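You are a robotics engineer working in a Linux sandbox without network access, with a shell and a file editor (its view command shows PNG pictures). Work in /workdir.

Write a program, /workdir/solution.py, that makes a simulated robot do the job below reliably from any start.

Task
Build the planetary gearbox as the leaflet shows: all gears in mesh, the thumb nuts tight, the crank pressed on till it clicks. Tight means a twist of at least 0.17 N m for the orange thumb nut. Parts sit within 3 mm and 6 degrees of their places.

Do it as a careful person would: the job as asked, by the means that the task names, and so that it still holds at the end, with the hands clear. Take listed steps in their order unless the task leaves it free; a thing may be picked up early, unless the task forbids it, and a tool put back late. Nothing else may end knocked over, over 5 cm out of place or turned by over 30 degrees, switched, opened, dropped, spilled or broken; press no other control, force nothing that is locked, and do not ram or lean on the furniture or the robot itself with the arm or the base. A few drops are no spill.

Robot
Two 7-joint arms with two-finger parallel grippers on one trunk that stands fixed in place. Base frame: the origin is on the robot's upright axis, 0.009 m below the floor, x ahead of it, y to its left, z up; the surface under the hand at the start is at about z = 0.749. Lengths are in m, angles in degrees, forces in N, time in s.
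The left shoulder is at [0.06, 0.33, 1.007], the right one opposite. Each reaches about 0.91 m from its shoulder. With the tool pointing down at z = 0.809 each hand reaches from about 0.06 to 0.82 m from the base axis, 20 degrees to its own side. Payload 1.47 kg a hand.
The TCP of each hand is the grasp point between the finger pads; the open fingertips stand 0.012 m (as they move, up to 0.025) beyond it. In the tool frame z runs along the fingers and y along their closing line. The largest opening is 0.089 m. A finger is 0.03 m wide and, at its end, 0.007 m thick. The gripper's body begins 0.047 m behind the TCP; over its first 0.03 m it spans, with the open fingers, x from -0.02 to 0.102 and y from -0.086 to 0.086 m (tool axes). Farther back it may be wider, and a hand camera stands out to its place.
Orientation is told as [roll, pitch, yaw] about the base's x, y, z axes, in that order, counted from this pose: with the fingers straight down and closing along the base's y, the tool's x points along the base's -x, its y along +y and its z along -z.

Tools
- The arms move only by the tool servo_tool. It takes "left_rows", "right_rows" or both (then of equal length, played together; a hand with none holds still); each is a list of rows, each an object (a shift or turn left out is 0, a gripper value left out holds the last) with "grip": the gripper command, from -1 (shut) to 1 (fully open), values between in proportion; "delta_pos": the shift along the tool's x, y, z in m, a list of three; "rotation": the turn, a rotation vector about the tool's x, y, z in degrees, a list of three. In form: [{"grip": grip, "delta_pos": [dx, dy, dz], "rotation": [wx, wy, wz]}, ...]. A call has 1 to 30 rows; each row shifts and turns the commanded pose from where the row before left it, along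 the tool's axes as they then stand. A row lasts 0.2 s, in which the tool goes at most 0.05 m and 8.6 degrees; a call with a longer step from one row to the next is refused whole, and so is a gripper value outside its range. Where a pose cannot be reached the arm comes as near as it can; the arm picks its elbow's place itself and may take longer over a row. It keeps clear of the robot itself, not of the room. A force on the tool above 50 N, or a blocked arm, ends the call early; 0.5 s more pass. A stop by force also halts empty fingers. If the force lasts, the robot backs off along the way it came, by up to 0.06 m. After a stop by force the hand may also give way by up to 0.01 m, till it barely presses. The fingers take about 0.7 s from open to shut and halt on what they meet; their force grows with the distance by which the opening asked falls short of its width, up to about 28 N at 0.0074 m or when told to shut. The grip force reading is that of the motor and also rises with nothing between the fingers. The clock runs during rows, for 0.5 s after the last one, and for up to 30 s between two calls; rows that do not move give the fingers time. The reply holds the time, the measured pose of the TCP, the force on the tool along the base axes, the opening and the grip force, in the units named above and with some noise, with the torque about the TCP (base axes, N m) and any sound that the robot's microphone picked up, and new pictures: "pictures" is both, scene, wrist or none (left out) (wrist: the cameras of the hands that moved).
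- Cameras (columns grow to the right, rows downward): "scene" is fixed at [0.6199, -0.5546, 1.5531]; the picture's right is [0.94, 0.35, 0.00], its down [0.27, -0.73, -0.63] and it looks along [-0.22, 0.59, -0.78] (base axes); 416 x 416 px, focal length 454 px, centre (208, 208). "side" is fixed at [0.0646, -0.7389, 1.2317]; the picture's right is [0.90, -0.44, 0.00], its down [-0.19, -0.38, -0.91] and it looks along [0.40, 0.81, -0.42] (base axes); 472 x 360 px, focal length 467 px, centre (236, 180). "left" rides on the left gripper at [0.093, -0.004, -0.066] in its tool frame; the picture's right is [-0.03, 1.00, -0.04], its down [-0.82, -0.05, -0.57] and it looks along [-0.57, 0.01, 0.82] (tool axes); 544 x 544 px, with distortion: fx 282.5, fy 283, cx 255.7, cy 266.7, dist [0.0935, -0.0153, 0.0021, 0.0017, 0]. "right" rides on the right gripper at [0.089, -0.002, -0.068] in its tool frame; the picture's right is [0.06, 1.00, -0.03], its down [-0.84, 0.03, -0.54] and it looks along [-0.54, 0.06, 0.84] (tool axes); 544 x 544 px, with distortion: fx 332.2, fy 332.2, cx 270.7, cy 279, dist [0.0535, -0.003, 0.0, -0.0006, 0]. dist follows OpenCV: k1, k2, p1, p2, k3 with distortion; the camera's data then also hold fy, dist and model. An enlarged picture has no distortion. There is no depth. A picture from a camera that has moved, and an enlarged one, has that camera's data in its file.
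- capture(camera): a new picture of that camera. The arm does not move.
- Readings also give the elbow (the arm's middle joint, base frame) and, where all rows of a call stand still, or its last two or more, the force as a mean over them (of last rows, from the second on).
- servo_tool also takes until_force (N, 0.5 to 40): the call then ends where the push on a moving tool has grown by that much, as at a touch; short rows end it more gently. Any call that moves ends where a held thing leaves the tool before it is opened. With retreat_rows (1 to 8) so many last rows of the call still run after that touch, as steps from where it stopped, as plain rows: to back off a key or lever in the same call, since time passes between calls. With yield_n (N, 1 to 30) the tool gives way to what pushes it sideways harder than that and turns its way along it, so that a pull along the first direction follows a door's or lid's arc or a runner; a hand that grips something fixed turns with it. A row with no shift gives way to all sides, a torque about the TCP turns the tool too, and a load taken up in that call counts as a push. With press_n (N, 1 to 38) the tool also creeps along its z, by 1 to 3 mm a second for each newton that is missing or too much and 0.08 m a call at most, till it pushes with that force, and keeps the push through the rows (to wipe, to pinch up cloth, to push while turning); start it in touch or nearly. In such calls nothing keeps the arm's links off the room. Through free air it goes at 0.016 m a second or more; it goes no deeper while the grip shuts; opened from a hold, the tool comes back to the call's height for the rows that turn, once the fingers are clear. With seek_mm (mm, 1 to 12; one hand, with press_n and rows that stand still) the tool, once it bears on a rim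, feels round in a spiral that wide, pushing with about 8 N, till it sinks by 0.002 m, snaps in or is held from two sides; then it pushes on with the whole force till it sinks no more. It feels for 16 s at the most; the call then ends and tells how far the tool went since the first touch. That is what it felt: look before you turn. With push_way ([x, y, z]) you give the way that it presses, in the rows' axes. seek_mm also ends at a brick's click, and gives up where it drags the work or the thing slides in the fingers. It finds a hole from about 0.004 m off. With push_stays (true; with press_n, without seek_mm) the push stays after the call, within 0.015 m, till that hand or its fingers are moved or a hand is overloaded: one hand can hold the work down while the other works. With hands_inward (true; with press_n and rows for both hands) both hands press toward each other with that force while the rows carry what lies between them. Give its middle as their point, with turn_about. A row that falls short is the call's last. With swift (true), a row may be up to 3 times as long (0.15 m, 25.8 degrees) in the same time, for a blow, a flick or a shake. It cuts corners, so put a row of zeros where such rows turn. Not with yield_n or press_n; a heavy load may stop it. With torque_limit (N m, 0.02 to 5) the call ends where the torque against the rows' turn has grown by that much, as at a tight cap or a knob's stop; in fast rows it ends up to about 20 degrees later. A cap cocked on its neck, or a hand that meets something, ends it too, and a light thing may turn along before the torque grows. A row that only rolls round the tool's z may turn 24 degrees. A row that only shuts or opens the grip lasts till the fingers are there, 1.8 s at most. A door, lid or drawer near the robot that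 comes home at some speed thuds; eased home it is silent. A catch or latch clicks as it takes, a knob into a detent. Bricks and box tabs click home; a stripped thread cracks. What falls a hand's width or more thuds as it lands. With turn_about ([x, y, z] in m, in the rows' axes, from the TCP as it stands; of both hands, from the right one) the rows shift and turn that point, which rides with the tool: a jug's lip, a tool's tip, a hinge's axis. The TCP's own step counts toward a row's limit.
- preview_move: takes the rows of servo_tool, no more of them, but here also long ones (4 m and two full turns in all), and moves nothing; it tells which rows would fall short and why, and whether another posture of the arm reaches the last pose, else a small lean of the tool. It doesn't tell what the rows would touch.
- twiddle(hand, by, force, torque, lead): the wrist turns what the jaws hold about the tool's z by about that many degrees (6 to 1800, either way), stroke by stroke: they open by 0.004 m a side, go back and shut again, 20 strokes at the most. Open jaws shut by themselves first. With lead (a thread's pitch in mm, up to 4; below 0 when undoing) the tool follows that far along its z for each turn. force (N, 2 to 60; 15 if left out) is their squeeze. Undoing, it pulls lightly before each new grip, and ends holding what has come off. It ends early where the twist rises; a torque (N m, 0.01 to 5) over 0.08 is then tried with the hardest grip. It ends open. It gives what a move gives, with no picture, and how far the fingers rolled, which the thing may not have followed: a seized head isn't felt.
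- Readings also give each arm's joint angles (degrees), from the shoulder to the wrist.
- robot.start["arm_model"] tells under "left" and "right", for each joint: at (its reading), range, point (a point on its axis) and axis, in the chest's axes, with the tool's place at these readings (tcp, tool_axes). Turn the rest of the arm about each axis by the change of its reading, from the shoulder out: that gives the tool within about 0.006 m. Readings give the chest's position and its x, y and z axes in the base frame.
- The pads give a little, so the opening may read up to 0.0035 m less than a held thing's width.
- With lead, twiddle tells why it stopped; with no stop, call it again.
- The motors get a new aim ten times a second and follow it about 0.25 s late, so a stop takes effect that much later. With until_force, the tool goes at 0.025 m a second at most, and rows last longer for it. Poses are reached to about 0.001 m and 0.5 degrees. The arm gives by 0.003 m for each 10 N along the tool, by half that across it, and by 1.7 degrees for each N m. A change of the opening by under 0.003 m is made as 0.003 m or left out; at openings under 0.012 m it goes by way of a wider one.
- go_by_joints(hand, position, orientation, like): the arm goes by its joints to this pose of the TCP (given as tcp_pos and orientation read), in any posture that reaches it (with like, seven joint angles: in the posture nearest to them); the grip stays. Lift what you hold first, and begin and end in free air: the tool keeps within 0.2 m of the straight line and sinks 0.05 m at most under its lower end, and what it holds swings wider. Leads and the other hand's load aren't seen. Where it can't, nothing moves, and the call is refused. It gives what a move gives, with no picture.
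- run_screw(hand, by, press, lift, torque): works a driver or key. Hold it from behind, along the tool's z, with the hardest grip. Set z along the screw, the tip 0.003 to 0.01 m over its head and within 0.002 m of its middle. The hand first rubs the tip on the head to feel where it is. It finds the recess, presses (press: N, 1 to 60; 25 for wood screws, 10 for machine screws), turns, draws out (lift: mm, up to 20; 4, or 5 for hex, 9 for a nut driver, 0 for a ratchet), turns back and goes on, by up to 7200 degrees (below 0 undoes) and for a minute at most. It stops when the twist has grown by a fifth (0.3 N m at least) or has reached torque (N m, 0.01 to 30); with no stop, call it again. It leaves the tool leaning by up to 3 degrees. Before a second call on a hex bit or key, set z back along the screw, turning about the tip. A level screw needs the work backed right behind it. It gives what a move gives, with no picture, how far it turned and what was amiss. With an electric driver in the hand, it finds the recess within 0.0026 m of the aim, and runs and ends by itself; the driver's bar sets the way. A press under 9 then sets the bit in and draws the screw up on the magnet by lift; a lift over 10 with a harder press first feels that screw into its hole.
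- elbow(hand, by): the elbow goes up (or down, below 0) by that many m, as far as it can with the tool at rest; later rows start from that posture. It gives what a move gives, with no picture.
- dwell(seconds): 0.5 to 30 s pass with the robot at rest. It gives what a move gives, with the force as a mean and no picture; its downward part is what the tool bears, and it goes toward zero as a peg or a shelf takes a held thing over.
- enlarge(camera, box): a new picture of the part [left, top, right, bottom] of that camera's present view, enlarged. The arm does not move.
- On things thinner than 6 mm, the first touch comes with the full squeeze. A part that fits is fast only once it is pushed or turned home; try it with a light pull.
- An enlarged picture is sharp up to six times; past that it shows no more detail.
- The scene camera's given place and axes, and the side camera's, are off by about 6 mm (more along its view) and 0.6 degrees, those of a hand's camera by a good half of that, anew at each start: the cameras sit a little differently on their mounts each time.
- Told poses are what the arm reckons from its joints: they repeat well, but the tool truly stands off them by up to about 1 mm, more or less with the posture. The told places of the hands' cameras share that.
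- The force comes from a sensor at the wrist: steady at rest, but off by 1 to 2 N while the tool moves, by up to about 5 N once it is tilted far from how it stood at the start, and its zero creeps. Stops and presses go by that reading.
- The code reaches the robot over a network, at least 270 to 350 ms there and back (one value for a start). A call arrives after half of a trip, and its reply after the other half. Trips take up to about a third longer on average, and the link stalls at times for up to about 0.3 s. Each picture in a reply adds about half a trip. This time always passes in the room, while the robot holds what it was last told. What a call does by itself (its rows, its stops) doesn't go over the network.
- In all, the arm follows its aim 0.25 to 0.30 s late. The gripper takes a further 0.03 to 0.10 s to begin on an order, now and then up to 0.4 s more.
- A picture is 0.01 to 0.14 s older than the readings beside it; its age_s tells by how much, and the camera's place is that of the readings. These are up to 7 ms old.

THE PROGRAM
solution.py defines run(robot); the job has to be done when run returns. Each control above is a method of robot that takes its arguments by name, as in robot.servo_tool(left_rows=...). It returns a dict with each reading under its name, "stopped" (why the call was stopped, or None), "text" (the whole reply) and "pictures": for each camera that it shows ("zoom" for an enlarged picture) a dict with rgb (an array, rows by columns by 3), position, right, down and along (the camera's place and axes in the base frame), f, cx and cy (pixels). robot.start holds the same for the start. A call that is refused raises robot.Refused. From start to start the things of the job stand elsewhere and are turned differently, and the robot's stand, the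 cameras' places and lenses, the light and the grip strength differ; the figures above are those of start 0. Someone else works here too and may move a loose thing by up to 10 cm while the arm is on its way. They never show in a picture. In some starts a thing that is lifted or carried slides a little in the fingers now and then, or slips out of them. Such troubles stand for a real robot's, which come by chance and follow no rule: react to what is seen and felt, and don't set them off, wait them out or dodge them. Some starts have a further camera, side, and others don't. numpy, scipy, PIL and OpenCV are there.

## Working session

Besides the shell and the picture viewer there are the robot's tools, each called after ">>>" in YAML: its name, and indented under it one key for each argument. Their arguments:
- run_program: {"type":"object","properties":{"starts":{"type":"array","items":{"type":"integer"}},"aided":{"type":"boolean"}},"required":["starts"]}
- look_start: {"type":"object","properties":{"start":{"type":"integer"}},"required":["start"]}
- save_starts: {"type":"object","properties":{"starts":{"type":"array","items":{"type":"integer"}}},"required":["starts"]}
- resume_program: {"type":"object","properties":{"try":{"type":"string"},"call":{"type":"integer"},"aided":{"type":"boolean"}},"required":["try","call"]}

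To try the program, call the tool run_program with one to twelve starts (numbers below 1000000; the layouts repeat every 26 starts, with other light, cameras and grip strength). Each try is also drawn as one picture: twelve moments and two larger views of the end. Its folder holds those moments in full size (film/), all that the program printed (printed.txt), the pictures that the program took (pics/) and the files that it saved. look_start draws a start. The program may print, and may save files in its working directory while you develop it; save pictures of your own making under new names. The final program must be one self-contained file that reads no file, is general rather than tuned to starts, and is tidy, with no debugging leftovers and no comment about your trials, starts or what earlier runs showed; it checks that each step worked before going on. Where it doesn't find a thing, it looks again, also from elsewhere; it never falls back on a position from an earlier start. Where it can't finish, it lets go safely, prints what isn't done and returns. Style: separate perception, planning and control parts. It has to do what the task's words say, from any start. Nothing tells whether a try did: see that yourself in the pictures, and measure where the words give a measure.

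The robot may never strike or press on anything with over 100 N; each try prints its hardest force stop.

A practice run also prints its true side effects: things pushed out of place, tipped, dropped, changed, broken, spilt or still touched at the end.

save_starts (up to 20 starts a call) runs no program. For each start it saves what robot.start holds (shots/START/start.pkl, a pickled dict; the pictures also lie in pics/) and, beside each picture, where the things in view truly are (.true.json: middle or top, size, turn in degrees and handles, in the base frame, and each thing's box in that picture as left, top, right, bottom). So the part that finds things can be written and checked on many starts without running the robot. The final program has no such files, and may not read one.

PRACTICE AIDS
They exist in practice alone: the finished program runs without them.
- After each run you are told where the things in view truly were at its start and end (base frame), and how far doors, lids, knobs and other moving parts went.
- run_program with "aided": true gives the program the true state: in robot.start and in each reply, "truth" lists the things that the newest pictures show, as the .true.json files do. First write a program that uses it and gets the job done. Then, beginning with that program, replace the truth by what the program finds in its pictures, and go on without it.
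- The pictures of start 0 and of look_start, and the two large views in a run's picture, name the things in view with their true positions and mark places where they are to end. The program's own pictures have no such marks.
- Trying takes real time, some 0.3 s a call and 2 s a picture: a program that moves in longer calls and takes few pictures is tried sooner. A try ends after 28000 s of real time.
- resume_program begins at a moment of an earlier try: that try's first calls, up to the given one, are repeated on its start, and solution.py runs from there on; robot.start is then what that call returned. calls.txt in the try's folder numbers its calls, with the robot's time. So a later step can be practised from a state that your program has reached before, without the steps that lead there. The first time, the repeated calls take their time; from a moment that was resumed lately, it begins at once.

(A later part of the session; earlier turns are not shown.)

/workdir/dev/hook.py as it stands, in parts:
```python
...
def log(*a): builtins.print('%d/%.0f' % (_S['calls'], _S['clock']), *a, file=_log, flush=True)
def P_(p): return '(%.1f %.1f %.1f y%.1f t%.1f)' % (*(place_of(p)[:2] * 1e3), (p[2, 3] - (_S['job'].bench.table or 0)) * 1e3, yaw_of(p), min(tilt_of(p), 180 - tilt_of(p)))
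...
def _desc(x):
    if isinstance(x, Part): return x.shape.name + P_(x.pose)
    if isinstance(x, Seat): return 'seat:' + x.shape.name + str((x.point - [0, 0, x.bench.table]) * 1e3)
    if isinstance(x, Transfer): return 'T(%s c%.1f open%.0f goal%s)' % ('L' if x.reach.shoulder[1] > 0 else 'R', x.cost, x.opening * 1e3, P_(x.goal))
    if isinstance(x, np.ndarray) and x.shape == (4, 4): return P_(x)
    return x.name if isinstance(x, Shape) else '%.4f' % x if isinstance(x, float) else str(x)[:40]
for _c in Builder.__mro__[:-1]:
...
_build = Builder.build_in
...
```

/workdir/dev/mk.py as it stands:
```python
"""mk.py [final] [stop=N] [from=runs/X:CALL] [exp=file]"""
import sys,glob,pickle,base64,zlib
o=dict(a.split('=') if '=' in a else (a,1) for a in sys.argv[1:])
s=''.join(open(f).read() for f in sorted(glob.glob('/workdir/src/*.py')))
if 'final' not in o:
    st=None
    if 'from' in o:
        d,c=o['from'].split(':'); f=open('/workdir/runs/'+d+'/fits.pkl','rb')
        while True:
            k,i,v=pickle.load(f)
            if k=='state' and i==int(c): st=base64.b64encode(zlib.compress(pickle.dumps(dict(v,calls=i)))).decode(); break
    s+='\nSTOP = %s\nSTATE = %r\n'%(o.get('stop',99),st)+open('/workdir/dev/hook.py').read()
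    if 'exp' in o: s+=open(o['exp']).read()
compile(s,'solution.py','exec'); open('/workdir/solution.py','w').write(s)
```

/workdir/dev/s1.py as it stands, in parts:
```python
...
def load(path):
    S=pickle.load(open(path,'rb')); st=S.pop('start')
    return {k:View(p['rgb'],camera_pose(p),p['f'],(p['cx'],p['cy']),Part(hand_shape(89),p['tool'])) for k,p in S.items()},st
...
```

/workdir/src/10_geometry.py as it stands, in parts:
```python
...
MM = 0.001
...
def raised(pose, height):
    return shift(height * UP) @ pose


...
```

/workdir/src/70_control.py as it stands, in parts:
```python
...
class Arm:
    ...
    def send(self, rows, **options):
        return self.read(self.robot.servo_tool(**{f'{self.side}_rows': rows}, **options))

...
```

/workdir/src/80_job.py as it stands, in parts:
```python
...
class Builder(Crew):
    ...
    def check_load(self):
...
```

```bash
cd /workdir && awk '/CHECKPOINT/{f=1} f||!/servo/||/stopped|reach/' runs/013_start0/log.txt | cut -c1-230
```

```text
0/0 SURVEY
0/0 PARK <<run_path>.Arm object at 0x7f50b04ad940
1/6 PARK <<run_path>.Arm object at 0x7f50afe15450
6/17 SCAN <<run_path>.View object at 0x7f50afe1685 <function Crew.survey.<locals>.is_mine a False
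7/17   fit [7] gearbox base (430.4 38.6 -2.9 y11.8 t0.0) d [ 8.4 -3.4 -2.9] dy11.8 s0.78
8/17   fit [8] ring gear (367.8 317.6 -3.1 y53.1 t0.0) d [ 1.3 -0.4 -3.1] dy53.1 s0.85
8/17   fit [8] bridge (367.7 318.0 10.8 y53.0 t0.0) d [ 1.2  0.  10.8] dy53.0 s0.31
9/17   fit [9] planet gear (555.8 21.7 -2.5 y-1.0 t0.0) d [ 1.8  0.7 -2.5] dy-1.0 s0.88
10/17   fit [10] planet gear (446.4 210.0 -4.4 y5.1 t0.0) d [ 0.4  1.5 -4.4] dy5.1 s0.88
11/17   fit [11] bearing (318.7 134.1 2.8 y-0.4 t0.0) d [-1.3  0.6  2.8] dy-0.0 s0.28
11/17   fit [11] sun gear (331.1 138.6 -0.9 y24.0 t0.0) d [11.1  5.1 -0.9] dy-6.0 s0.15
11/17   fit [11] thumb nut (318.3 134.3 -6.4 y-4.1 t0.0) d [-1.7  0.8 -6.4] dy-4.1 s0.88
11/17   fit [11] crank (320.3 136.1 0.9 y-112.3 t0.0) d [18.   2.6  0.9] dy-112.3 s0.22
11/17   fit [11] crank (316.7 132.5 13.0 y95.9 t88.4) d [ 14.5 -16.    3. ] dy95.9 s0.12
11/17   fit [11] crank (325.8 131.8 11.5 y67.3 t84.7) d [23.6 13.3  1.4] dy67.3 s0.13
12/17   fit [12] bearing (261.3 213.7 -3.8 y8.8 t0.0) d [-3.2  2.2 -3.8] dy-0.0 s0.74
12/17   fit [12] sun gear (279.9 204.0 0.3 y-2.1 t0.0) d [15.4 -7.5  0.3] dy-2.1 s0.13
12/17   fit [12] thumb nut (267.2 210.6 -1.1 y1.2 t0.0) d [ 2.7 -0.9 -1.1] dy1.2 s0.21
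13/17   fit [13] bearing (280.8 70.2 -2.3 y14.5 t0.0) d [-1.7 -0.3 -2.3] dy0.0 s0.75
13/17   fit [13] thumb nut (285.4 73.6 -0.3 y16.8 t0.0) d [ 2.9  3.1 -0.3] dy-13.2 s0.15
14/17   fit [14] bearing (327.8 185.4 -1.6 y6.7 t0.0) d [-1.2  0.9 -1.6] dy0.0 s0.74
14/17   fit [14] thumb nut (331.2 182.0 -0.7 y24.1 t0.0) d [ 2.2 -2.5 -0.7] dy-5.9 s0.19
15/17   fit [15] planet carrier (546.5 228.5 -4.1 y69.6 t0.0) d [ 1.5  2.  -4.1] dy-50.4 s0.92
16/17   fit [16] spacer (535.4 28.8 -0.2 y18.9 t0.0) d [17.4  6.3 -0.2] dy0.0 s0.34
17/17   fit [17] spacer (322.6 -41.6 -2.4 y2.7 t0.0) d [-0.4  1.9 -2.4] dy0.0 s0.84
21/33 SCAN <<run_path>.View object at 0x7f50aff0704 <function Crew.survey.<locals>.is_mine a False
25/39 SCAN <<run_path>.View object at 0x7f50aff010d <function Crew.survey.<locals>.is_mine a False
26/39   fit [26] planet gear (591.0 384.0 -4.7 y20.6 t0.0) d [-0.5  0.  -4.7] dy-9.4 s0.91
30/46 SCAN <<run_path>.View object at 0x7f50afd0d27 <function Crew.survey.<locals>.is_mine a False
31/46   fit [31] bearing (301.2 489.8 0.3 y-9.4 t0.0) d [-3.8  0.8  0.3] dy0.0 s0.14
31/46   fit [31] sun gear (311.3 495.4 -0.6 y6.2 t0.0) d [ 6.3  6.4 -0.6] dy6.2 s0.09
31/46   fit [31] thumb nut (305.5 484.9 0.1 y16.5 t0.0) d [ 0.5 -4.1  0.1] dy-13.5 s0.16
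32/46   fit [32] bearing (354.8 480.7 -0.0 y-1.0 t0.0) d [-2.7  0.7 -0. ] dy-0.0 s0.17
32/46   fit [32] sun gear (365.5 490.6 -0.2 y20.8 t0.0) d [ 8.  10.6 -0.2] dy-9.2 s0.13
32/46   fit [32] thumb nut (354.9 484.3 -1.3 y18.5 t0.0) d [-2.6  4.3 -1.3] dy-11.5 s0.18
33/46   fit [33] spacer (221.2 411.2 0.1 y-4.5 t0.0) d [ 9.2 24.2  0.1] dy-0.0 s0.14
34/46   fit [34] spacer (517.8 325.3 -2.9 y1.5 t0.0) d [-0.2  1.3 -2.9] dy-0.0 s0.96
34/46 PARK <<run_path>.Arm object at 0x7f50b04ad940
39/58 SCAN <<run_path>.View object at 0x7f50c59287d <function Crew.survey.<locals>.is_mine a False
40/58   fit [40] bridge (448.8 -215.6 -11.4 y111.7 t0.0) d [  1.3  -1.1 -11.4] dy-8.3 s0.86
41/58   fit [41] sun gear (561.1 -95.6 0.5 y21.6 t0.0) d [-4.9  6.4  0.5] dy-8.4 s0.10
41/58   fit [41] crank (568.7 -120.4 -4.7 y113.0 t0.0) d [ 20.4 -18.4  -4.7] dy113.0 s0.33
41/58   fit [41] crank (563.9 -122.4 -2.2 y112.3 t89.9) d [ 15.6 -35.4 -12.2] dy112.3 s0.96
41/58   fit [41] crank (550.0 -89.8 -2.0 y-68.4 t89.4) d [  1.7  27.2 -12. ] dy-68.4 s0.38
42/58   fit [42] bearing (342.3 -294.9 0.6 y-3.3 t0.0) d [7.3 6.6 0.6] dy0.0 s0.18
42/58   fit [42] sun gear (333.0 -304.4 -10.7 y14.8 t0.0) d [ -2.   -2.9 -10.7] dy14.8 s0.87
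42/58   fit [42] thumb nut (342.3 -306.1 -0.2 y-0.6 t0.0) d [ 7.3 -4.6 -0.2] dy-0.6 s0.14
43/58   fit [43] bearing (293.6 -120.1 5.4 y1.5 t0.0) d [-0.9 -0.1  5.4] dy-0.0 s0.28
43/58   fit [43] thumb nut (289.4 -118.5 -12.8 y19.1 t0.0) d [ -5.1   1.5 -12.8] dy-10.9 s0.98
44/58   fit [44] bearing (386.9 -125.9 10.4 y3.5 t0.0) d [ 0.9  0.1 10.4] dy0.0 s0.31
44/58   fit [44] thumb nut (383.3 -124.4 -13.0 y20.5 t0.0) d [ -2.7   1.6 -13. ] dy-9.5 s0.98
45/58   fit [45] bearing (474.3 -105.1 -4.6 y-9.0 t0.0) d [ 1.3  1.4 -4.6] dy-0.0 s0.89
46/58   fit [46] bearing (354.6 -88.4 -1.3 y-0.2 t0.0) d [-1.4  0.1 -1.3] dy0.0 s0.79
47/58   fit [47] spacer (622.6 -176.3 -8.6 y-12.9 t0.0) d [-0.4  0.7 -8.6] dy0.0 s0.88
51/69 SCAN <<run_path>.View object at 0x7f50afce0ad <function Crew.survey.<locals>.is_mine a False
55/75 SCAN <<run_path>.View object at 0x7f50afce115 <function Crew.survey.<locals>.is_mine a False
59/80 SCAN <<run_path>.View object at 0x7f50afce045 <function Crew.survey.<locals>.is_mine a False
59/80 CALIBRATE <<run_path>.Arm object at 0x7f50afe15450
61/86   fit [61] bearing (276.9 74.2 -9.5 y3.9 t0.0) d [-3.9  4.  -7.2] dy0.0 s0.96
63/90   fit [63] bearing (275.3 68.2 -11.0 y17.0 t0.0) d [-5.5 -2.  -8.7] dy-0.0 s0.87
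65/94   fit [65] bearing (280.5 65.0 -13.6 y17.9 t0.0) d [ -0.3  -5.2 -11.3] dy-0.0 s0.93
67/96   fit [67] bearing (279.2 62.9 -10.1 y1.7 t0.0) d [-1.6 -7.3 -7.8] dy0.0 s0.92
69/98   fit [69] bearing (279.9 63.3 -8.3 y9.7 t0.0) d [-0.9 -6.9 -6. ] dy0.0 s0.95
71/102   fit [71] bearing (285.8 67.1 -8.9 y19.3 t0.0) d [ 5.1 -3.1 -6.6] dy-0.0 s0.87
73/105   fit [73] bearing (286.1 73.0 -10.7 y13.9 t0.0) d [ 5.3  2.8 -8.4] dy0.0 s0.95
75/107   fit [75] bearing (285.8 73.1 -9.3 y12.3 t0.0) d [ 5.   2.9 -7. ] dy0.0 s0.93
75/107 CAL 8 [-2.4 -0.8 -4.9] [0.69, 0.15, 0.18] [280.91, 69.9, 749.28] scatter 0.73
75/107 PARK <<run_path>.Arm object at 0x7f50afe15450
77/117 CALIBRATE <<run_path>.Arm object at 0x7f50b04ad940
79/123   fit [79] bearing (357.9 -84.7 -4.5 y-4.7 t0.0) d [ 3.3  3.7 -3.2] dy0.0 s0.91
81/127   fit [81] bearing (357.3 -86.0 -4.1 y-2.0 t0.0) d [ 2.7  2.3 -2.7] dy0.0 s0.98
83/130   fit [83] bearing (358.4 -85.1 -4.6 y2.5 t0.0) d [ 3.7  3.3 -3.3] dy-0.0 s0.98
85/132   fit [85] bearing (358.8 -86.4 -4.5 y5.3 t0.0) d [ 4.2  1.9 -3.1] dy0.0 s0.88
87/135   fit [87] bearing (359.7 -87.6 -5.0 y2.3 t0.0) d [ 5.   0.7 -3.6] dy-0.0 s0.98
89/138   fit [89] bearing (360.1 -85.4 -4.4 y0.8 t0.0) d [ 5.4  2.9 -3. ] dy0.0 s0.92
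91/142   fit [91] bearing (359.9 -84.3 -4.3 y-4.8 t0.0) d [ 5.2  4.1 -3. ] dy-0.0 s0.93
93/144   fit [93] bearing (359.5 -84.1 -4.0 y-8.6 t0.0) d [ 4.8  4.2 -2.7] dy-0.0 s0.97
93/144 CAL 8 [-0.6 -0.5  3.7] [0.14, 0.02, -0.31] [358.83, -85.3, 749.12] scatter 0.42
93/144   fit [7] gearbox base (431.4 39.3 0.7 y12.2 t0.0) d [1.  0.7 0.7] dy0.4 s0.79
93/144   fit [8] ring gear (367.2 318.1 0.6 y53.4 t0.0) d [-0.6  0.6  0.6] dy0.3 s0.84
93/144   fit [9] planet gear (557.2 22.8 0.2 y-0.7 t0.0) d [1.4 1.1 0.2] dy0.3 s0.92
93/144   fit [10] planet gear (446.5 210.8 -0.0 y5.4 t0.0) d [ 0.1  0.8 -0. ] dy0.3 s0.90
93/144   fit [11] thumb nut (319.5 134.4 -0.4 y-4.0 t0.0) d [ 1.2  0.  -0.4] dy0.1 s0.86
93/144   fit [12] bearing (261.4 213.5 -0.0 y12.2 t0.0) d [ 0.1 -0.2 -0. ] dy-0.0 s0.75
93/144   fit [13] bearing (281.0 70.0 -0.1 y9.0 t0.0) d [ 0.2 -0.2 -0.1] dy-0.0 s0.74
93/144   fit [14] bearing (327.3 186.0 -0.0 y12.4 t0.0) d [-0.5  0.6 -0. ] dy0.0 s0.73
93/144   fit [15] planet carrier (546.5 229.9 0.2 y69.9 t0.0) d [0.  1.4 0.2] dy0.3 s0.92
93/144   fit [17] spacer (323.7 -41.8 0.2 y2.4 t0.0) d [ 1.1 -0.2  0.2] dy0.0 s0.85
93/144   fit [26] planet gear (592.7 383.9 -0.1 y20.9 t0.0) d [ 1.7 -0.1 -0.1] dy0.3 s0.91
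93/144   fit [34] spacer (518.9 326.4 0.1 y6.7 t0.0) d [1.1 1.  0.1] dy0.0 s0.95
93/144   fit [40] bridge (456.2 -214.3 0.2 y111.5 t0.0) d [7.4 1.3 0.2] dy-0.2 s0.85
93/144   fit [41] crank (571.8 -121.0 9.9 y112.4 t89.8) d [ 7.9  1.4 -0.2] dy0.1 s0.96
93/144   fit [42] sun gear (340.0 -302.8 0.0 y14.5 t0.0) d [7.  1.6 0. ] dy-0.3 s0.87
93/144   fit [43] thumb nut (297.7 -116.9 -0.5 y18.9 t0.0) d [ 8.3  1.6 -0.5] dy-0.1 s0.93
93/144   fit [44] thumb nut (391.1 -122.9 -0.4 y20.2 t0.0) d [ 7.8  1.5 -0.4] dy-0.4 s0.97
93/144   fit [45] bearing (482.1 -102.9 0.0 y-7.1 t0.0) d [7.8 2.2 0. ] dy-0.0 s0.87
93/144   fit [46] bearing (360.0 -85.3 -0.0 y-14.6 t0.0) d [ 5.4  3.  -0. ] dy0.0 s0.76
93/144   fit [47] spacer (632.0 -175.4 0.2 y-15.0 t0.0) d [9.4 0.8 0.2] dy0.0 s0.86
94/146      dwell r 0 {'seconds': 0.5} [ 299.8 -499.9  371. ] [   0.    0. -150.] F [ 0.1  0.1 -0.2] T0.01 gap89.0
94/146 CHECKPOINT 94 seat 0 wall 117
94/146 BUILD_IN seat:bearing[431.4  39.3  13. ]
94/146 PICK bearing(281.0 70.0 -0.1 y9.0 t0.0) T(L c8.1 open36 goal(431.4 39.3 13.0 y12.2 t0.0))
95/154      servo l 26  [296.8 126.1 104.2] [ 0.  0. 69.] F [-0.3  0.2  0.1] T-0.01 gap89.0
96/156      servo l 1  [296.8 126.1 104.2] [ 0.   0.  68.9] F [ 0.  -0.1 -0.1] T-0.01 gap35.5
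97/156   fit [97] bearing (280.8 69.6 -0.1 y9.4 t0.0) d [-0.2 -0.5  0. ] dy-0.0 s0.97
98/158      servo l 3  [280.5  69.7  47.5] [ 0.1 -0.1 69. ] F [-0.2  0.2  0.2] T0.00 gap35.5
99/160      servo l 5 {'until_force': 4} [280.9  69.5  27.8] [ 0.   0.  68.9] F [ 0.  -0.2  0.1] T0.00 gap35.5
100/162      servo l 1  [280.9  69.6  27.9] [ 0.  0. 69.] F [-0.2  0.   0.2] T-0.01 gap21.8
100/162 INSERT seat:bearing[431.4  39.3  13. ] (431.4 39.3 13.0 y12.2 t0.0)
100/162 FIND_SEAT seat:bearing[431.4  39.3  13. ] (431.4 39.4 40.9 y-107.8 t0.0)
101/164      servo l 7  [422.9  25.3 160.4] [ 0.2 -0.2 72.1] F [-0.2  0.   0.1] T-0.01 gap21.8
102/164   fit [102] gearbox base (430.8 38.5 0.9 y12.0 t0.0) d [-0.5 -0.8  0.1] dy-0.1 s0.80
103/164   fit [103] gearbox base (430.8 38.3 0.9 y12.0 t0.0) d [ 0.  -0.2 -0. ] dy-0.0 s0.93
103/164 CHECK_LOAD
104/164   fit [104] bearing (421.7 25.7 132.4 y12.8 t0.5) d [-0.3  0.1  0.3] dy0.0 s0.93
105/167      servo l 1  [431.3  38.7 125.7] [-0.2  0.2 71.6] F [-0.2  0.3 -0.2] T-0.01 gap21.8
106/170      servo l 11 {'until_force': 5} [430.6  38.8  73.4] [-0.2  0.2 71.6] F [-0.3  0.   0. ] T0.00 gap21.8
107/172      servo l 18 {'until_force': 6} [431.   38.4  65.6] [-0.2  0.2 71.6] F [ 0.4 -0.5  0. ] T0.00 gap21.8 stopped in row 7 (left hand): TOUCH
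107/172 LET_GO
108/174      servo l 1  [431.   38.5  65.6] [-0.2  0.2 71.6] F [ 0.  -0.1  0.2] T0.00 gap28.8
108/174 CHECK_SEATED bearing(430.8 38.4 38.0 y12.3 t0.2) seat:bearing[430.8  38.3  13. ]
110/176      servo l 3  [444.5  96.9 140.9] [ 0.1  0.2 71.4] F [-0.2  0.1  0.1] T0.00 gap28.8
111/176   fit [109, 111] bearing (431.0 38.2 38.1 y23.2 t0.2) d [-0.2 -0.3  0.1] dy-0.0 s0.98
112/178      dwell r 0 {'seconds': 0.5} [ 299.9 -499.9  371. ] [   0.    0. -150.] F [ 0.3 -0.2 -0.1] T0.01 gap89.0
112/178 CHECKPOINT 112 seat 1 wall 145
112/178 BUILD_IN seat:planet carrier[430.8  38.3  14. ]
112/178 PICK planet carrier(546.5 229.9 0.2 y69.9 t0.0) T(L c2.3 open34 goal(430.8 38.3 14.0 y12.0 t0.0))
113/182      servo l 16  [524.4 221.4  97.9] [   0.    -0.2 -170.1] F [-0.2 -0.2  0. ] T-0.01 gap28.8
114/183      servo l 1  [524.2 221.1  97.8] [   0.    -0.1 -170.2] F [ 0.  -0.1  0. ] T-0.01 gap33.6
115/183   fit [115] planet carrier (546.2 229.3 0.2 y69.9 t0.0) d [-0.3 -0.6 -0.1] dy0.1 s0.99
116/185      servo l 2  [513.7 224.   59.3] [   0.    -0.1 -170.2] F [0.  0.2 0.3] T-0.01 gap33.6
117/188      servo l 7 {'until_force': 4} [513.6 223.7  27.7] [   0.    -0.1 -170.2] F [-0.1  0.3  0. ] T0.00 gap33.6
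118/189      servo l 1  [513.5 223.6  27.8] [   0.    -0.1 -170.2] F [-0.2  0.3  0.2] T0.00 gap19.8
118/189 INSERT seat:planet carrier[430.8  38.3  14. ] (430.8 38.3 14.0 y12.0 t0.0)
118/189 FIND_SEAT seat:planet carrier[430.8  38.3  14. ] (408.6 62.9 41.6 y-48.0 t0.0)
119/192      servo l 10  [437.7  22.5 159.5] [ -0.1   0.1 132.2] F [-0.1  0.  -0.3] T-0.01 gap19.8
120/192   fit [120] gearbox base (431.3 38.6 0.9 y11.8 t0.0) d [0.4 0.3 0. ] dy-0.3 s0.85
121/192   fit [121] bearing (431.4 38.5 38.1 y23.0 t0.2) d [0. 0. 0.] dy0.0 s0.00
121/192 CHECK_LOAD
122/192   fit [122] planet carrier (460.6 -2.0 131.7 y12.5 t0.3) d [ 0.  -0.4  0.1] dy0.1 s0.92
123/196      servo l 2  [409.9  63.  125.1] [  0.2  -0.5 131.7] F [-0.1  0.2 -0.3] T-0.01 gap19.8
124/199      servo l 11 {'until_force': 5} [409.8  63.8  73.4] [  0.    0.  131.7] F [-0.1  0.2 -0.2] T-0.01 gap19.8
125/201      servo l 17 {'until_force': 6} [408.9  63.4  67.9] [  0.    0.  131.7] F [-0.4 -0.1  0. ] T-0.02 gap19.8 stopped in row 5 (left hand): TOUCH
125/201 LET_GO
126/202      servo l 1  [409.8  63.8  68.1] [  0.    0.  131.7] F [0.  0.1 0.1] T0.00 gap26.9
126/202 CHECK_SEATED planet carrier(431.0 38.2 40.4 y11.8 t0.2) seat:planet carrier[431.3  38.6  14. ]
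128/204      servo l 2  [410.8  53.5 138.9] [ -0.1   0.  131.7] F [ 0.  -0.1  0.2] T-0.01 gap26.9
129/204   fit [127, 129] planet carrier (431.4 38.2 38.4 y11.2 t13.3) d [ 0.4 -0.  -2. ] dy-0.7 s0.95
130/206      dwell r 0 {'seconds': 0.5} [ 299.9 -499.8  371. ] [   0.    0. -150.] F [ 0.1  0.  -0.3] T0.02 gap89.0
130/206 CHECKPOINT 130 seat 2 wall 171
130/206 END wall 171
```

```bash
cd /workdir && sed -i "s/else str(x)\[:40\]/else getattr(x, 'side', '') if '<' in str(x) else str(x)[:40]/" dev/hook.py && cat > dev/x1.py <<'EOF'
def experiment(self, seat):
    ins = Builder.insert
    def insert(self, seat, goal):
        ins(self, seat, goal); arm = self.arm
        for f in (3, 6, 10, 15, 20, 28):
            if (arm.pose @ arm.load.held)[2, 3] - self.bench.table < seat.height + 0.3 * MM and f > 10: break
            arm.send([{'delta_pos': [0, 0, 0]}] * 10, press_n=f); arm.aim = raised(arm.aim, arm.pose[2, 3] - arm.aim[2, 3])
            log('part at', P_(arm.pose @ arm.load.held))
        self.check_load()
    Builder.insert = insert
    _build(self, seat)
    Builder.insert = ins
EOF
python3 dev/mk.py stop=3 from=013_start0:94 exp=dev/x1.py
```

```text
(no output)
```

>>> resume_program:
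  try: "013_start0"
  call: 94

```text
start 0: the program ran to its end; ended at 297 s after 76 calls; force stops 0; side effects: none; picture: runs/014_start0/film.png
truly, at the start (base frame, m): gearbox base middle [0.431, 0.039, 0.787], turned -78.0 degrees; red bearing middle [0.481, -0.103, 0.753], turned 104.0 degrees; red bearing middle [0.359, -0.085, 0.753], turned 155.0 degrees; red bearing middle [0.281, 0.07, 0.753], turned 145.0 degrees; red bearing middle [0.327, 0.186, 0.753], turned -36.0 degrees; red bearing middle [0.261, 0.213, 0.753], turned 35.0 degrees; planet carrier middle [0.552, 0.223, 0.758], turned -50.0 degrees; ring gear middle [0.371, 0.31, 0.761], turned -157.0 degrees; planet gear middle [0.557, 0.023, 0.762], turned 29.0 degrees; planet gear middle [0.593, 0.384, 0.762], turned -69.0 degrees; planet gear middle [0.446, 0.21, 0.762], turned 35.0 degrees; sun gear middle [0.339, -0.303, 0.777], turned 14.0 degrees; three-armed bridge middle [0.473, -0.217, 0.754], turned -99.0 degrees; white spacer middle [0.518, 0.326, 0.758], turned 168.0 degrees; white spacer middle [0.631, -0.175, 0.758], turned -167.0 degrees; white spacer middle [0.324, -0.042, 0.758], turned 93.0 degrees
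truly, at the end (base frame, m): gearbox base middle [0.431, 0.039, 0.787], turned -78.0 degrees; red bearing middle [0.472, 0.045, 0.779], turned 107.0 degrees; red bearing middle [0.359, -0.085, 0.753], turned 155.0 degrees; red bearing middle [0.431, 0.04, 0.787], turned 148.0 degrees; red bearing middle [0.327, 0.186, 0.753], turned -36.0 degrees; red bearing middle [0.261, 0.213, 0.753], turned 35.0 degrees; planet carrier middle [0.437, 0.031, 0.797], turned -107.0 degrees; ring gear middle [0.371, 0.31, 0.761], turned -157.0 degrees; planet gear middle [0.557, 0.023, 0.762], turned 29.0 degrees; planet gear middle [0.593, 0.384, 0.762], turned -69.0 degrees; planet gear middle [0.446, 0.21, 0.762], turned 35.0 degrees; sun gear middle [0.339, -0.303, 0.777], turned 14.0 degrees; three-armed bridge middle [0.473, -0.217, 0.754], turned -99.0 degrees; white spacer middle [0.518, 0.326, 0.758], turned 168.0 degrees; white spacer middle [0.631, -0.175, 0.758], turned -167.0 degrees; white spacer middle [0.324, -0.042, 0.758], turned 93.0 degrees
```

```bash
cd /workdir; cat runs/014_start0/log.txt | head -120; ls runs/014_start0; cat dev/x1.py
```

```text
95/148      dwell r 0 {'seconds': 0.5} [ 299.8 -499.7  371.1] [   0.    0. -150.] F [ 0.   0.1 -0.1] T0.01 gap89.0
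95/148 CHECKPOINT 95 seat 0 wall 89
95/148 BUILD_IN seat:bearing[431.4  39.3  13. ]
95/148 PICK bearing(281.0 70.0 -0.1 y9.0 t0.0) T(L c8.1 open36 goal(431.4 39.3 13.0 y12.2 t0.0))
96/156      servo l 26  [296.9 126.1 104.5] [-0.2 -0.1 68.9] F [ 0.3  0.  -0.1] T-0.01 gap89.0
97/158      servo l 1  [297.  125.8 104.7] [-0.1 -0.1 69. ] F [ 0.2 -0.1 -0.2] T-0.01 gap35.5
98/158   fit [98] bearing (280.9 69.6 0.0 y20.0 t0.0) d [-0.1 -0.4  0.1] dy-0.0 s0.95
99/160      servo l 3  [280.9  69.6  48.6] [-0.1 -0.2 69. ] F [-0.3  0.   0.1] T-0.01 gap35.5
100/162      servo l 5 {'until_force': 4} [280.9  69.6  27.8] [-0.1 -0.1 69. ] F [-0.2 -0.1  0.2] T-0.01 gap35.5
101/163      servo l 1  [280.7  69.7  28. ] [ 0.   0.  69.1] F [0.  0.  0.7] T0.00 gap21.8
101/163 INSERT seat:bearing[431.4  39.3  13. ] (431.4 39.3 13.0 y12.2 t0.0)
101/163 FIND_SEAT seat:bearing[431.4  39.3  13. ] (431.4 39.3 40.9 y-107.8 t0.0)
102/166      servo l 7  [422.4  25.5 159.7] [ 0.2 -0.1 72.1] F [-0.1 -0.1 -0.2] T-0.02 gap21.8
103/166   fit [103] gearbox base (431.2 38.8 0.8 y12.0 t0.0) d [-0.2 -0.5  0.1] dy-0.1 s0.79
104/166   fit [104] gearbox base (431.1 38.4 0.8 y12.0 t0.0) d [-0.1 -0.4 -0. ] dy-0.0 s0.93
104/166 CHECK_LOAD
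105/166   fit [105] bearing (421.8 25.6 131.8 y12.7 t0.4) d [-0.3  0.1  0.3] dy0.0 s0.93
106/169      servo l 1  [431.8  38.7 125.2] [ 0.4  0.3 71.6] F [-0.3  0.2 -0.1] T-0.01 gap21.8
107/172      servo l 11 {'until_force': 5} [431.6  38.5  73. ] [ 0.4  0.3 71.5] F [ 0.1 -0.1  0. ] T0.00 gap21.8
108/174      servo l 18 {'until_force': 6} [431.5  38.1  65.8] [ 0.4  0.3 71.5] F [0.2 0.  0.3] T0.01 gap21.8 stopped in row 7 (left hand): TOUCH
109/177      servo l 10 {'press_n': 3} [431.5  38.1  65.8] [ 0.5  0.3 71.5] F [-0.8  0.8  2.6] T0.01 gap21.8
109/177 part at (431.0 38.1 38.2 y12.2 t0.3)
110/180      servo l 10 {'press_n': 6} [431.6  38.1  65.8] [ 0.5  0.3 71.6] F [-2.6  2.2  7. ] T0.00 gap21.8
110/180 part at (431.1 38.1 38.2 y12.3 t0.3)
111/183      servo l 10 {'press_n': 10} [431.6  38.1  65.8] [ 0.5  0.3 71.6] F [-3.6  2.8  9.3] T0.01 gap21.8
111/183 part at (431.1 38.1 38.2 y12.3 t0.3)
112/186      servo l 10 {'press_n': 15} [431.6  38.2  65.2] [ 0.6  0.3 71.6] F [-5.8  4.3 14.8] T0.01 gap21.8
112/186 part at (431.0 38.2 37.6 y12.3 t0.4)
113/189      servo l 10 {'press_n': 20} [431.1  37.6  60.1] [ 0.4  0.4 71.6] F [-6.5  3.6 17.7] T0.01 gap21.8
113/189 part at (430.6 37.6 32.5 y12.3 t0.3)
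114/192      servo l 10 {'press_n': 28} [430.9  36.3  39.2] [ 0.1  0.4 71.6] F [-9.9  4.5 22.6] T0.02 gap21.1
114/192 part at (430.5 36.2 11.5 y12.3 t0.1)
114/192 CHECK_LOAD
115/192   fit [115] bearing (430.7 36.5 11.4 y12.2 t0.1) d [0.3 0.1 0.1] dy-0.0 s0.08
115/192 LET_GO
116/194      servo l 1  [430.7  36.6  39. ] [ 0.1  0.3 71.5] F [-0.1 -0.1  0.1] T0.00 gap29.1
116/194 CHECK_SEATED bearing(430.4 36.5 11.3 y12.2 t0.1) seat:bearing[431.1  38.4  13. ]
118/196      servo l 3  [443.6  94.6 104.7] [ 0.1  0.1 71.5] F [-0.4  0.   0.1] T-0.01 gap29.1
119/196   fit [117, 119] bearing (428.8 37.7 12.7 y15.0 t8.6) d [-0.3 -1.3  1.5] dy0.0 s0.15
120/198      dwell r 0 {'seconds': 0.5} [ 299.9 -499.6  371.1] [   0.    0. -150.] F [0.2 0.  0. ] T0.02 gap89.0
120/198 CHECKPOINT 120 seat 1 wall 148
120/198 BUILD_IN seat:planet carrier[431.1  38.4  14. ]
120/198 PICK planet carrier(546.5 229.9 0.2 y69.9 t0.0) T(L c2.2 open34 goal(431.1 38.4 14.0 y12.0 t0.0))
121/202      servo l 16  [524.4 221.2  88.7] [   0.2   -0.1 -170. ] F [-0.1  0.1 -0.1] T-0.01 gap29.1
122/204      servo l 1  [524.1 221.2  88.5] [   0.2   -0.1 -170.2] F [-0.1  0.   0. ] T-0.01 gap33.9
123/204   fit [123] planet carrier (546.4 229.3 0.2 y69.9 t0.0) d [-0.1 -0.6 -0. ] dy0.1 s0.99
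124/206      servo l 2  [513.9 222.8  52.2] [   0.2   -0.1 -170.2] F [-0.1  0.1  0. ] T-0.01 gap33.9
125/209      servo l 7 {'until_force': 4} [514.1 223.   24.6] [   0.1   -0.1 -170.2] F [-0.1  0.   1.1] T0.00 gap33.9 stopped in row 7 (left hand): TOUCH
126/210      servo l 1  [514.4 223.   25.4] [   0.1   -0.1 -170.2] F [0.3 0.4 1.8] T0.01 gap19.8
126/210 INSERT seat:planet carrier[431.1  38.4  14. ] (431.1 38.4 14.0 y12.0 t0.0)
126/210 FIND_SEAT seat:planet carrier[431.1  38.4  14. ] (409.2 62.7 39.2 y-48.0 t0.0)
127/214      servo l 10  [438.4  23.8 157.8] [  0.3  -0.2 132.1] F [ 0.3  0.1 -0.3] T0.00 gap19.8
128/214   fit [128] gearbox base (430.9 38.7 0.9 y12.2 t0.0) d [-0.1  0.3  0.1] dy0.2 s0.81
129/214   fit [129] bearing (426.8 36.6 12.9 y15.2 t8.6) d [-1.9 -1.3  0. ] dy0.0 s0.00
129/214 CHECK_LOAD
130/214   fit [130] planet carrier (459.9 -0.5 132.8 y12.0 t0.2) d [-0.2 -0.3  0.2] dy-0.1 s0.92
131/217      servo l 2  [408.8  62.2 121.5] [  0.3  -0.1 132. ] F [ 0.1  0.1 -0.4] T-0.01 gap19.8
132/220      servo l 11 {'until_force': 5} [409.1  62.9  69.5] [  0.2  -0.2 132.1] F [ 0.1  0.  -0.2] T-0.01 gap19.8
133/222      servo l 17 {'until_force': 6} [409.4  62.8  64.7] [  0.3   0.2 132.1] F [0.2 0.  0.1] T0.00 gap19.8 stopped in row 6 (left hand): TOUCH
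134/225      servo l 10 {'press_n': 3} [409.5  62.7  64.7] [  0.1   0.  132. ] F [ 0.8 -2.3  2.6] T-0.05 gap19.8
134/225 part at (431.1 38.1 39.7 y11.9 t0.2)
135/228      servo l 10 {'press_n': 6} [409.5  62.7  64.6] [  0.2   0.1 132.1] F [-1.1 -0.2  6.1] T-0.05 gap19.8
135/228 part at (431.2 38.1 39.7 y12.0 t0.3)
136/231      servo l 10 {'press_n': 10} [409.4  62.6  63.8] [  0.2   0.3 132. ] F [-1.5 -0.8  8.2] T-0.06 gap19.8
136/231 part at (431.1 37.9 39.0 y11.9 t0.5)
137/234      servo l 10 {'press_n': 15} [409.7  63.5  58.1] [  0.1   0.4 132.2] F [-3.1  2.4 13.1] T-0.04 gap19.8
137/234 part at (431.5 38.9 33.3 y12.1 t0.6)
138/237      servo l 10 {'press_n': 20} [410.2  62.7  50.7] [  0.1   0.6 132.1] F [-3.7  2.9 18.2] T-0.04 gap19.8
138/237 part at (432.0 38.0 26.1 y12.0 t0.8)
139/240      servo l 10 {'press_n': 28} [410.7  62.6  49.1] [  0.2   1.  132.2] F [-8.1  6.1 27.6] T-0.06 gap19.8
139/240 part at (432.7 37.7 24.7 y12.1 t1.2)
139/240 CHECK_LOAD
140/240   fit [140] planet carrier (432.3 38.0 24.7 y11.6 t1.3) d [ 0.   0.  -0.1] dy-0.5 s0.08
140/240 LET_GO
141/243      servo l 1  [410.3  63.1  49.4] [  0.2   1.  132.2] F [0.  0.3 0.2] T0.00 gap27.2
141/243 CHECK_SEATED planet carrier(432.2 37.9 24.8 y12.1 t1.1) seat:planet carrier[430.9  38.7  14. ]
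143/245      servo l 3  [410.6  53.8 111.6] [  0.1  -0.1 132.1] F [ 0.   0.2 -0.1] T-0.01 gap27.2
144/245   fit [142, 144] planet carrier (430.6 40.1 27.7 y12.1 t1.6) d [0.2 0.1 2.9] dy0.0 s0.19
145/247      dwell r 0 {'seconds': 0.5} [ 299.9 -499.9  371.1] [   0.    0. -150.] F [ 0.4  0.  -0.2] T0.01 gap89.0
145/247 CHECKPOINT 145 seat 2 wall 207
145/247 BUILD_IN seat:bearing[465.8  47.7  23.4]
145/247 PICK bearing(482.1 -102.9 0.0 y-7.1 t0.0) T(L c1.3 open36 goal(465.8 47.7 23.4 y-2.9 t0.0))
146/252      servo l 10  [ 425.2 -115.4   92.6] [   0.    -0.1 -172.2] F [ 0.   0.4 -0.5] T-0.01 gap27.2
147/253      servo l 1  [ 424.7 -115.5   93.4] [   0.     0.  -172.2] F [ 0.2  0.2 -0.1] T-0.02 gap35.8
148/253   fit [148] bearing (481.3 -103.0 0.0 y4.7 t0.0) d [-0.8 -0.1  0. ] dy0.0 s0.99
149/256      servo l 3  [ 480.7 -103.9   39. ] [   0.     0.  -172.2] F [ 0.3  0.2 -0.1] T-0.01 gap35.8
150/258      servo l 4 {'until_force': 4} [ 480.9 -103.4   24.7] [   0.     0.  -172.1] F [ 0.2 -0.2  0.7] T-0.01 gap35.8 stopped in row 4 (left hand): TOUCH
151/259      servo l 1  [ 480.7 -103.6   25.4] [   0.     0.  -172.1] F [ 0.2 -0.6  1.8] T0.00 gap21.8
151/259 INSERT seat:bearing[465.8  47.7  23.4] (465.8 47.7 23.4 y-2.9 t0.0)
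151/259 FIND_SEAT seat:bearing[465.8  47.7  23.4] (465.1 47.5 48.8 y12.1 t0.0)
152/262      servo l 7  [445.9  37.2 159.1] [   0.1    0.1 -167.9] F [ 0.  -0.1  0. ] T-0.01 gap21.8
153/262   fit [153] gearbox base (430.9 39.6 0.8 y12.1 t0.0) d [-0.   0.9 -0.2] dy-0.2 s0.77
153/262   fit [153] planet carrier (427.2 39.9 27.5 y10.4 t1.6) d [-3.4 -1.2 -0. ] dy-1.6 s0.26
154/262   fit [154] planet carrier (427.8 39.3 27.5 y11.9 t1.6) d [-2.8 -1.8  0. ] dy-0.0 s0.41
154/262 CHECK_LOAD
155/262   fit [155] bearing (446.5 36.8 133.9 y-1.8 t0.2) d [-0.1 -0.3  0.4] dy0.0 s0.97
156/266      servo l 2  [464.2  47.9 122.4] [   0.     0.1 -169.2] F [ 0.   0.1 -0.1] T-0.01 gap21.8
157/269      servo l 12 {'until_force': 5} [467.   48.1  66.2] [   0.2    0.3 -169.1] F [2.4 0.5 0.8] T0.02 gap21.8 stopped in row 12 (left hand): TOUCH
158/272      servo l 10 {'until_force': 6} [466.6  48.4  52.2] [   0.1    0.2 -169. ] F [2.7 0.5 0.9] T0.00 gap21.8 stopped in row 10 (left hand): TOUCH
159/275      servo l 10 {'press_n': 3} [466.6  48.3  52.1] [   0.2    0.2 -169.1] F [2.4 0.9 2.5] T-0.01 gap21.8
159/275 part at (467.3 48.0 27.1 y-3.0 t0.1)
160/278      servo l 10 {'press_n': 6} [466.7  48.2  51.9] [   0.3    0.2 -169.1] F [1.6 0.7 6.2] T-0.01 gap21.8
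160/278 part at (467.4 47.9 26.9 y-3.0 t0.2)
161/281      servo l 10 {'press_n': 10} [466.9  47.7  50.8] [   0.4    0.2 -169.1] F [0.1 1.3 9.6] T-0.02 gap21.8
161/281 part at (467.6 47.3 25.8 y-3.0 t0.3)
162/284      servo l 10 {'press_n': 15} [467.5  47.1  50.4] [   0.5    0.5 -169.2] F [ 0.2  1.6 13.5] T-0.05 gap21.8
162/284 part at (468.3 46.7 25.5 y-3.1 t0.4)
163/287      servo l 10 {'press_n': 20} [468.4  46.5  49.9] [   0.6    0.5 -169.2] F [-1.3  1.6 18.9] T-0.05 gap21.8
163/287 part at (469.2 46.1 25.0 y-3.1 t0.5)
164/290      servo l 10 {'press_n': 28} [469.6  45.8  44.6] [   0.8    0.6 -169.1] F [-2.7  3.  28.2] T-0.03 gap21.8
164/290 part at (470.5 45.3 19.7 y-3.0 t0.7)
164/290 CHECK_LOAD
165/290   fit [165] bearing (470.7 45.3 20.2 y-2.7 t0.5) d [0.2 0.2 0.4] dy0.0 s0.60
165/290 LET_GO
166/293      servo l 1  [468.8  45.7  45.2] [   0.9    0.7 -169.2] F [0.1 0.2 0. ] T0.00 gap28.5
166/293 CHECK_SEATED bearing(470.7 45.3 20.2 y-2.7 t0.5) seat:bearing[465.8  48.5  23.4]
168/295      servo l 4  [412.8  29.4 108.2] [  -0.1    0.2 -169.1] F [0.  0.3 0.1] T-0.02 gap28.5
169/295   fit [167, 169] bearing (470.9 45.5 23.8 y-7.0 t14.9) d [-0.8  0.3  3.6] dy0.0 s0.75
170/297      dwell r 0 {'seconds': 0.5} [ 299.8 -500.   371.1] [   0.    0. -150.] F [0.1 0.1 0.1] T0.00 gap89.0
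170/297 CHECKPOINT 170 seat 3 wall 278
calls.txt
film
film.png
fits.pkl
log.txt
pics
printed.txt
solution.py
def experiment(self, seat):
    ins = Builder.insert
    def insert(self, seat, goal):
        ins(self, seat, goal); arm = self.arm
        for f in (3, 6, 10, 15, 20, 28):
            if (arm.pose @ arm.load.held)[2, 3] - self.bench.table < seat.height + 0.3 * MM and f > 10: break
            arm.send([{'delta_pos': [0, 0, 0]}] * 10, press_n=f); arm.aim = raised(arm.aim, arm.pose[2, 3] - arm.aim[2, 3])
            log('part at', P_(arm.pose @ arm.load.held))
        self.check_load()
    Builder.insert = insert
    _build(self, seat)
    Builder.insert = ins
```

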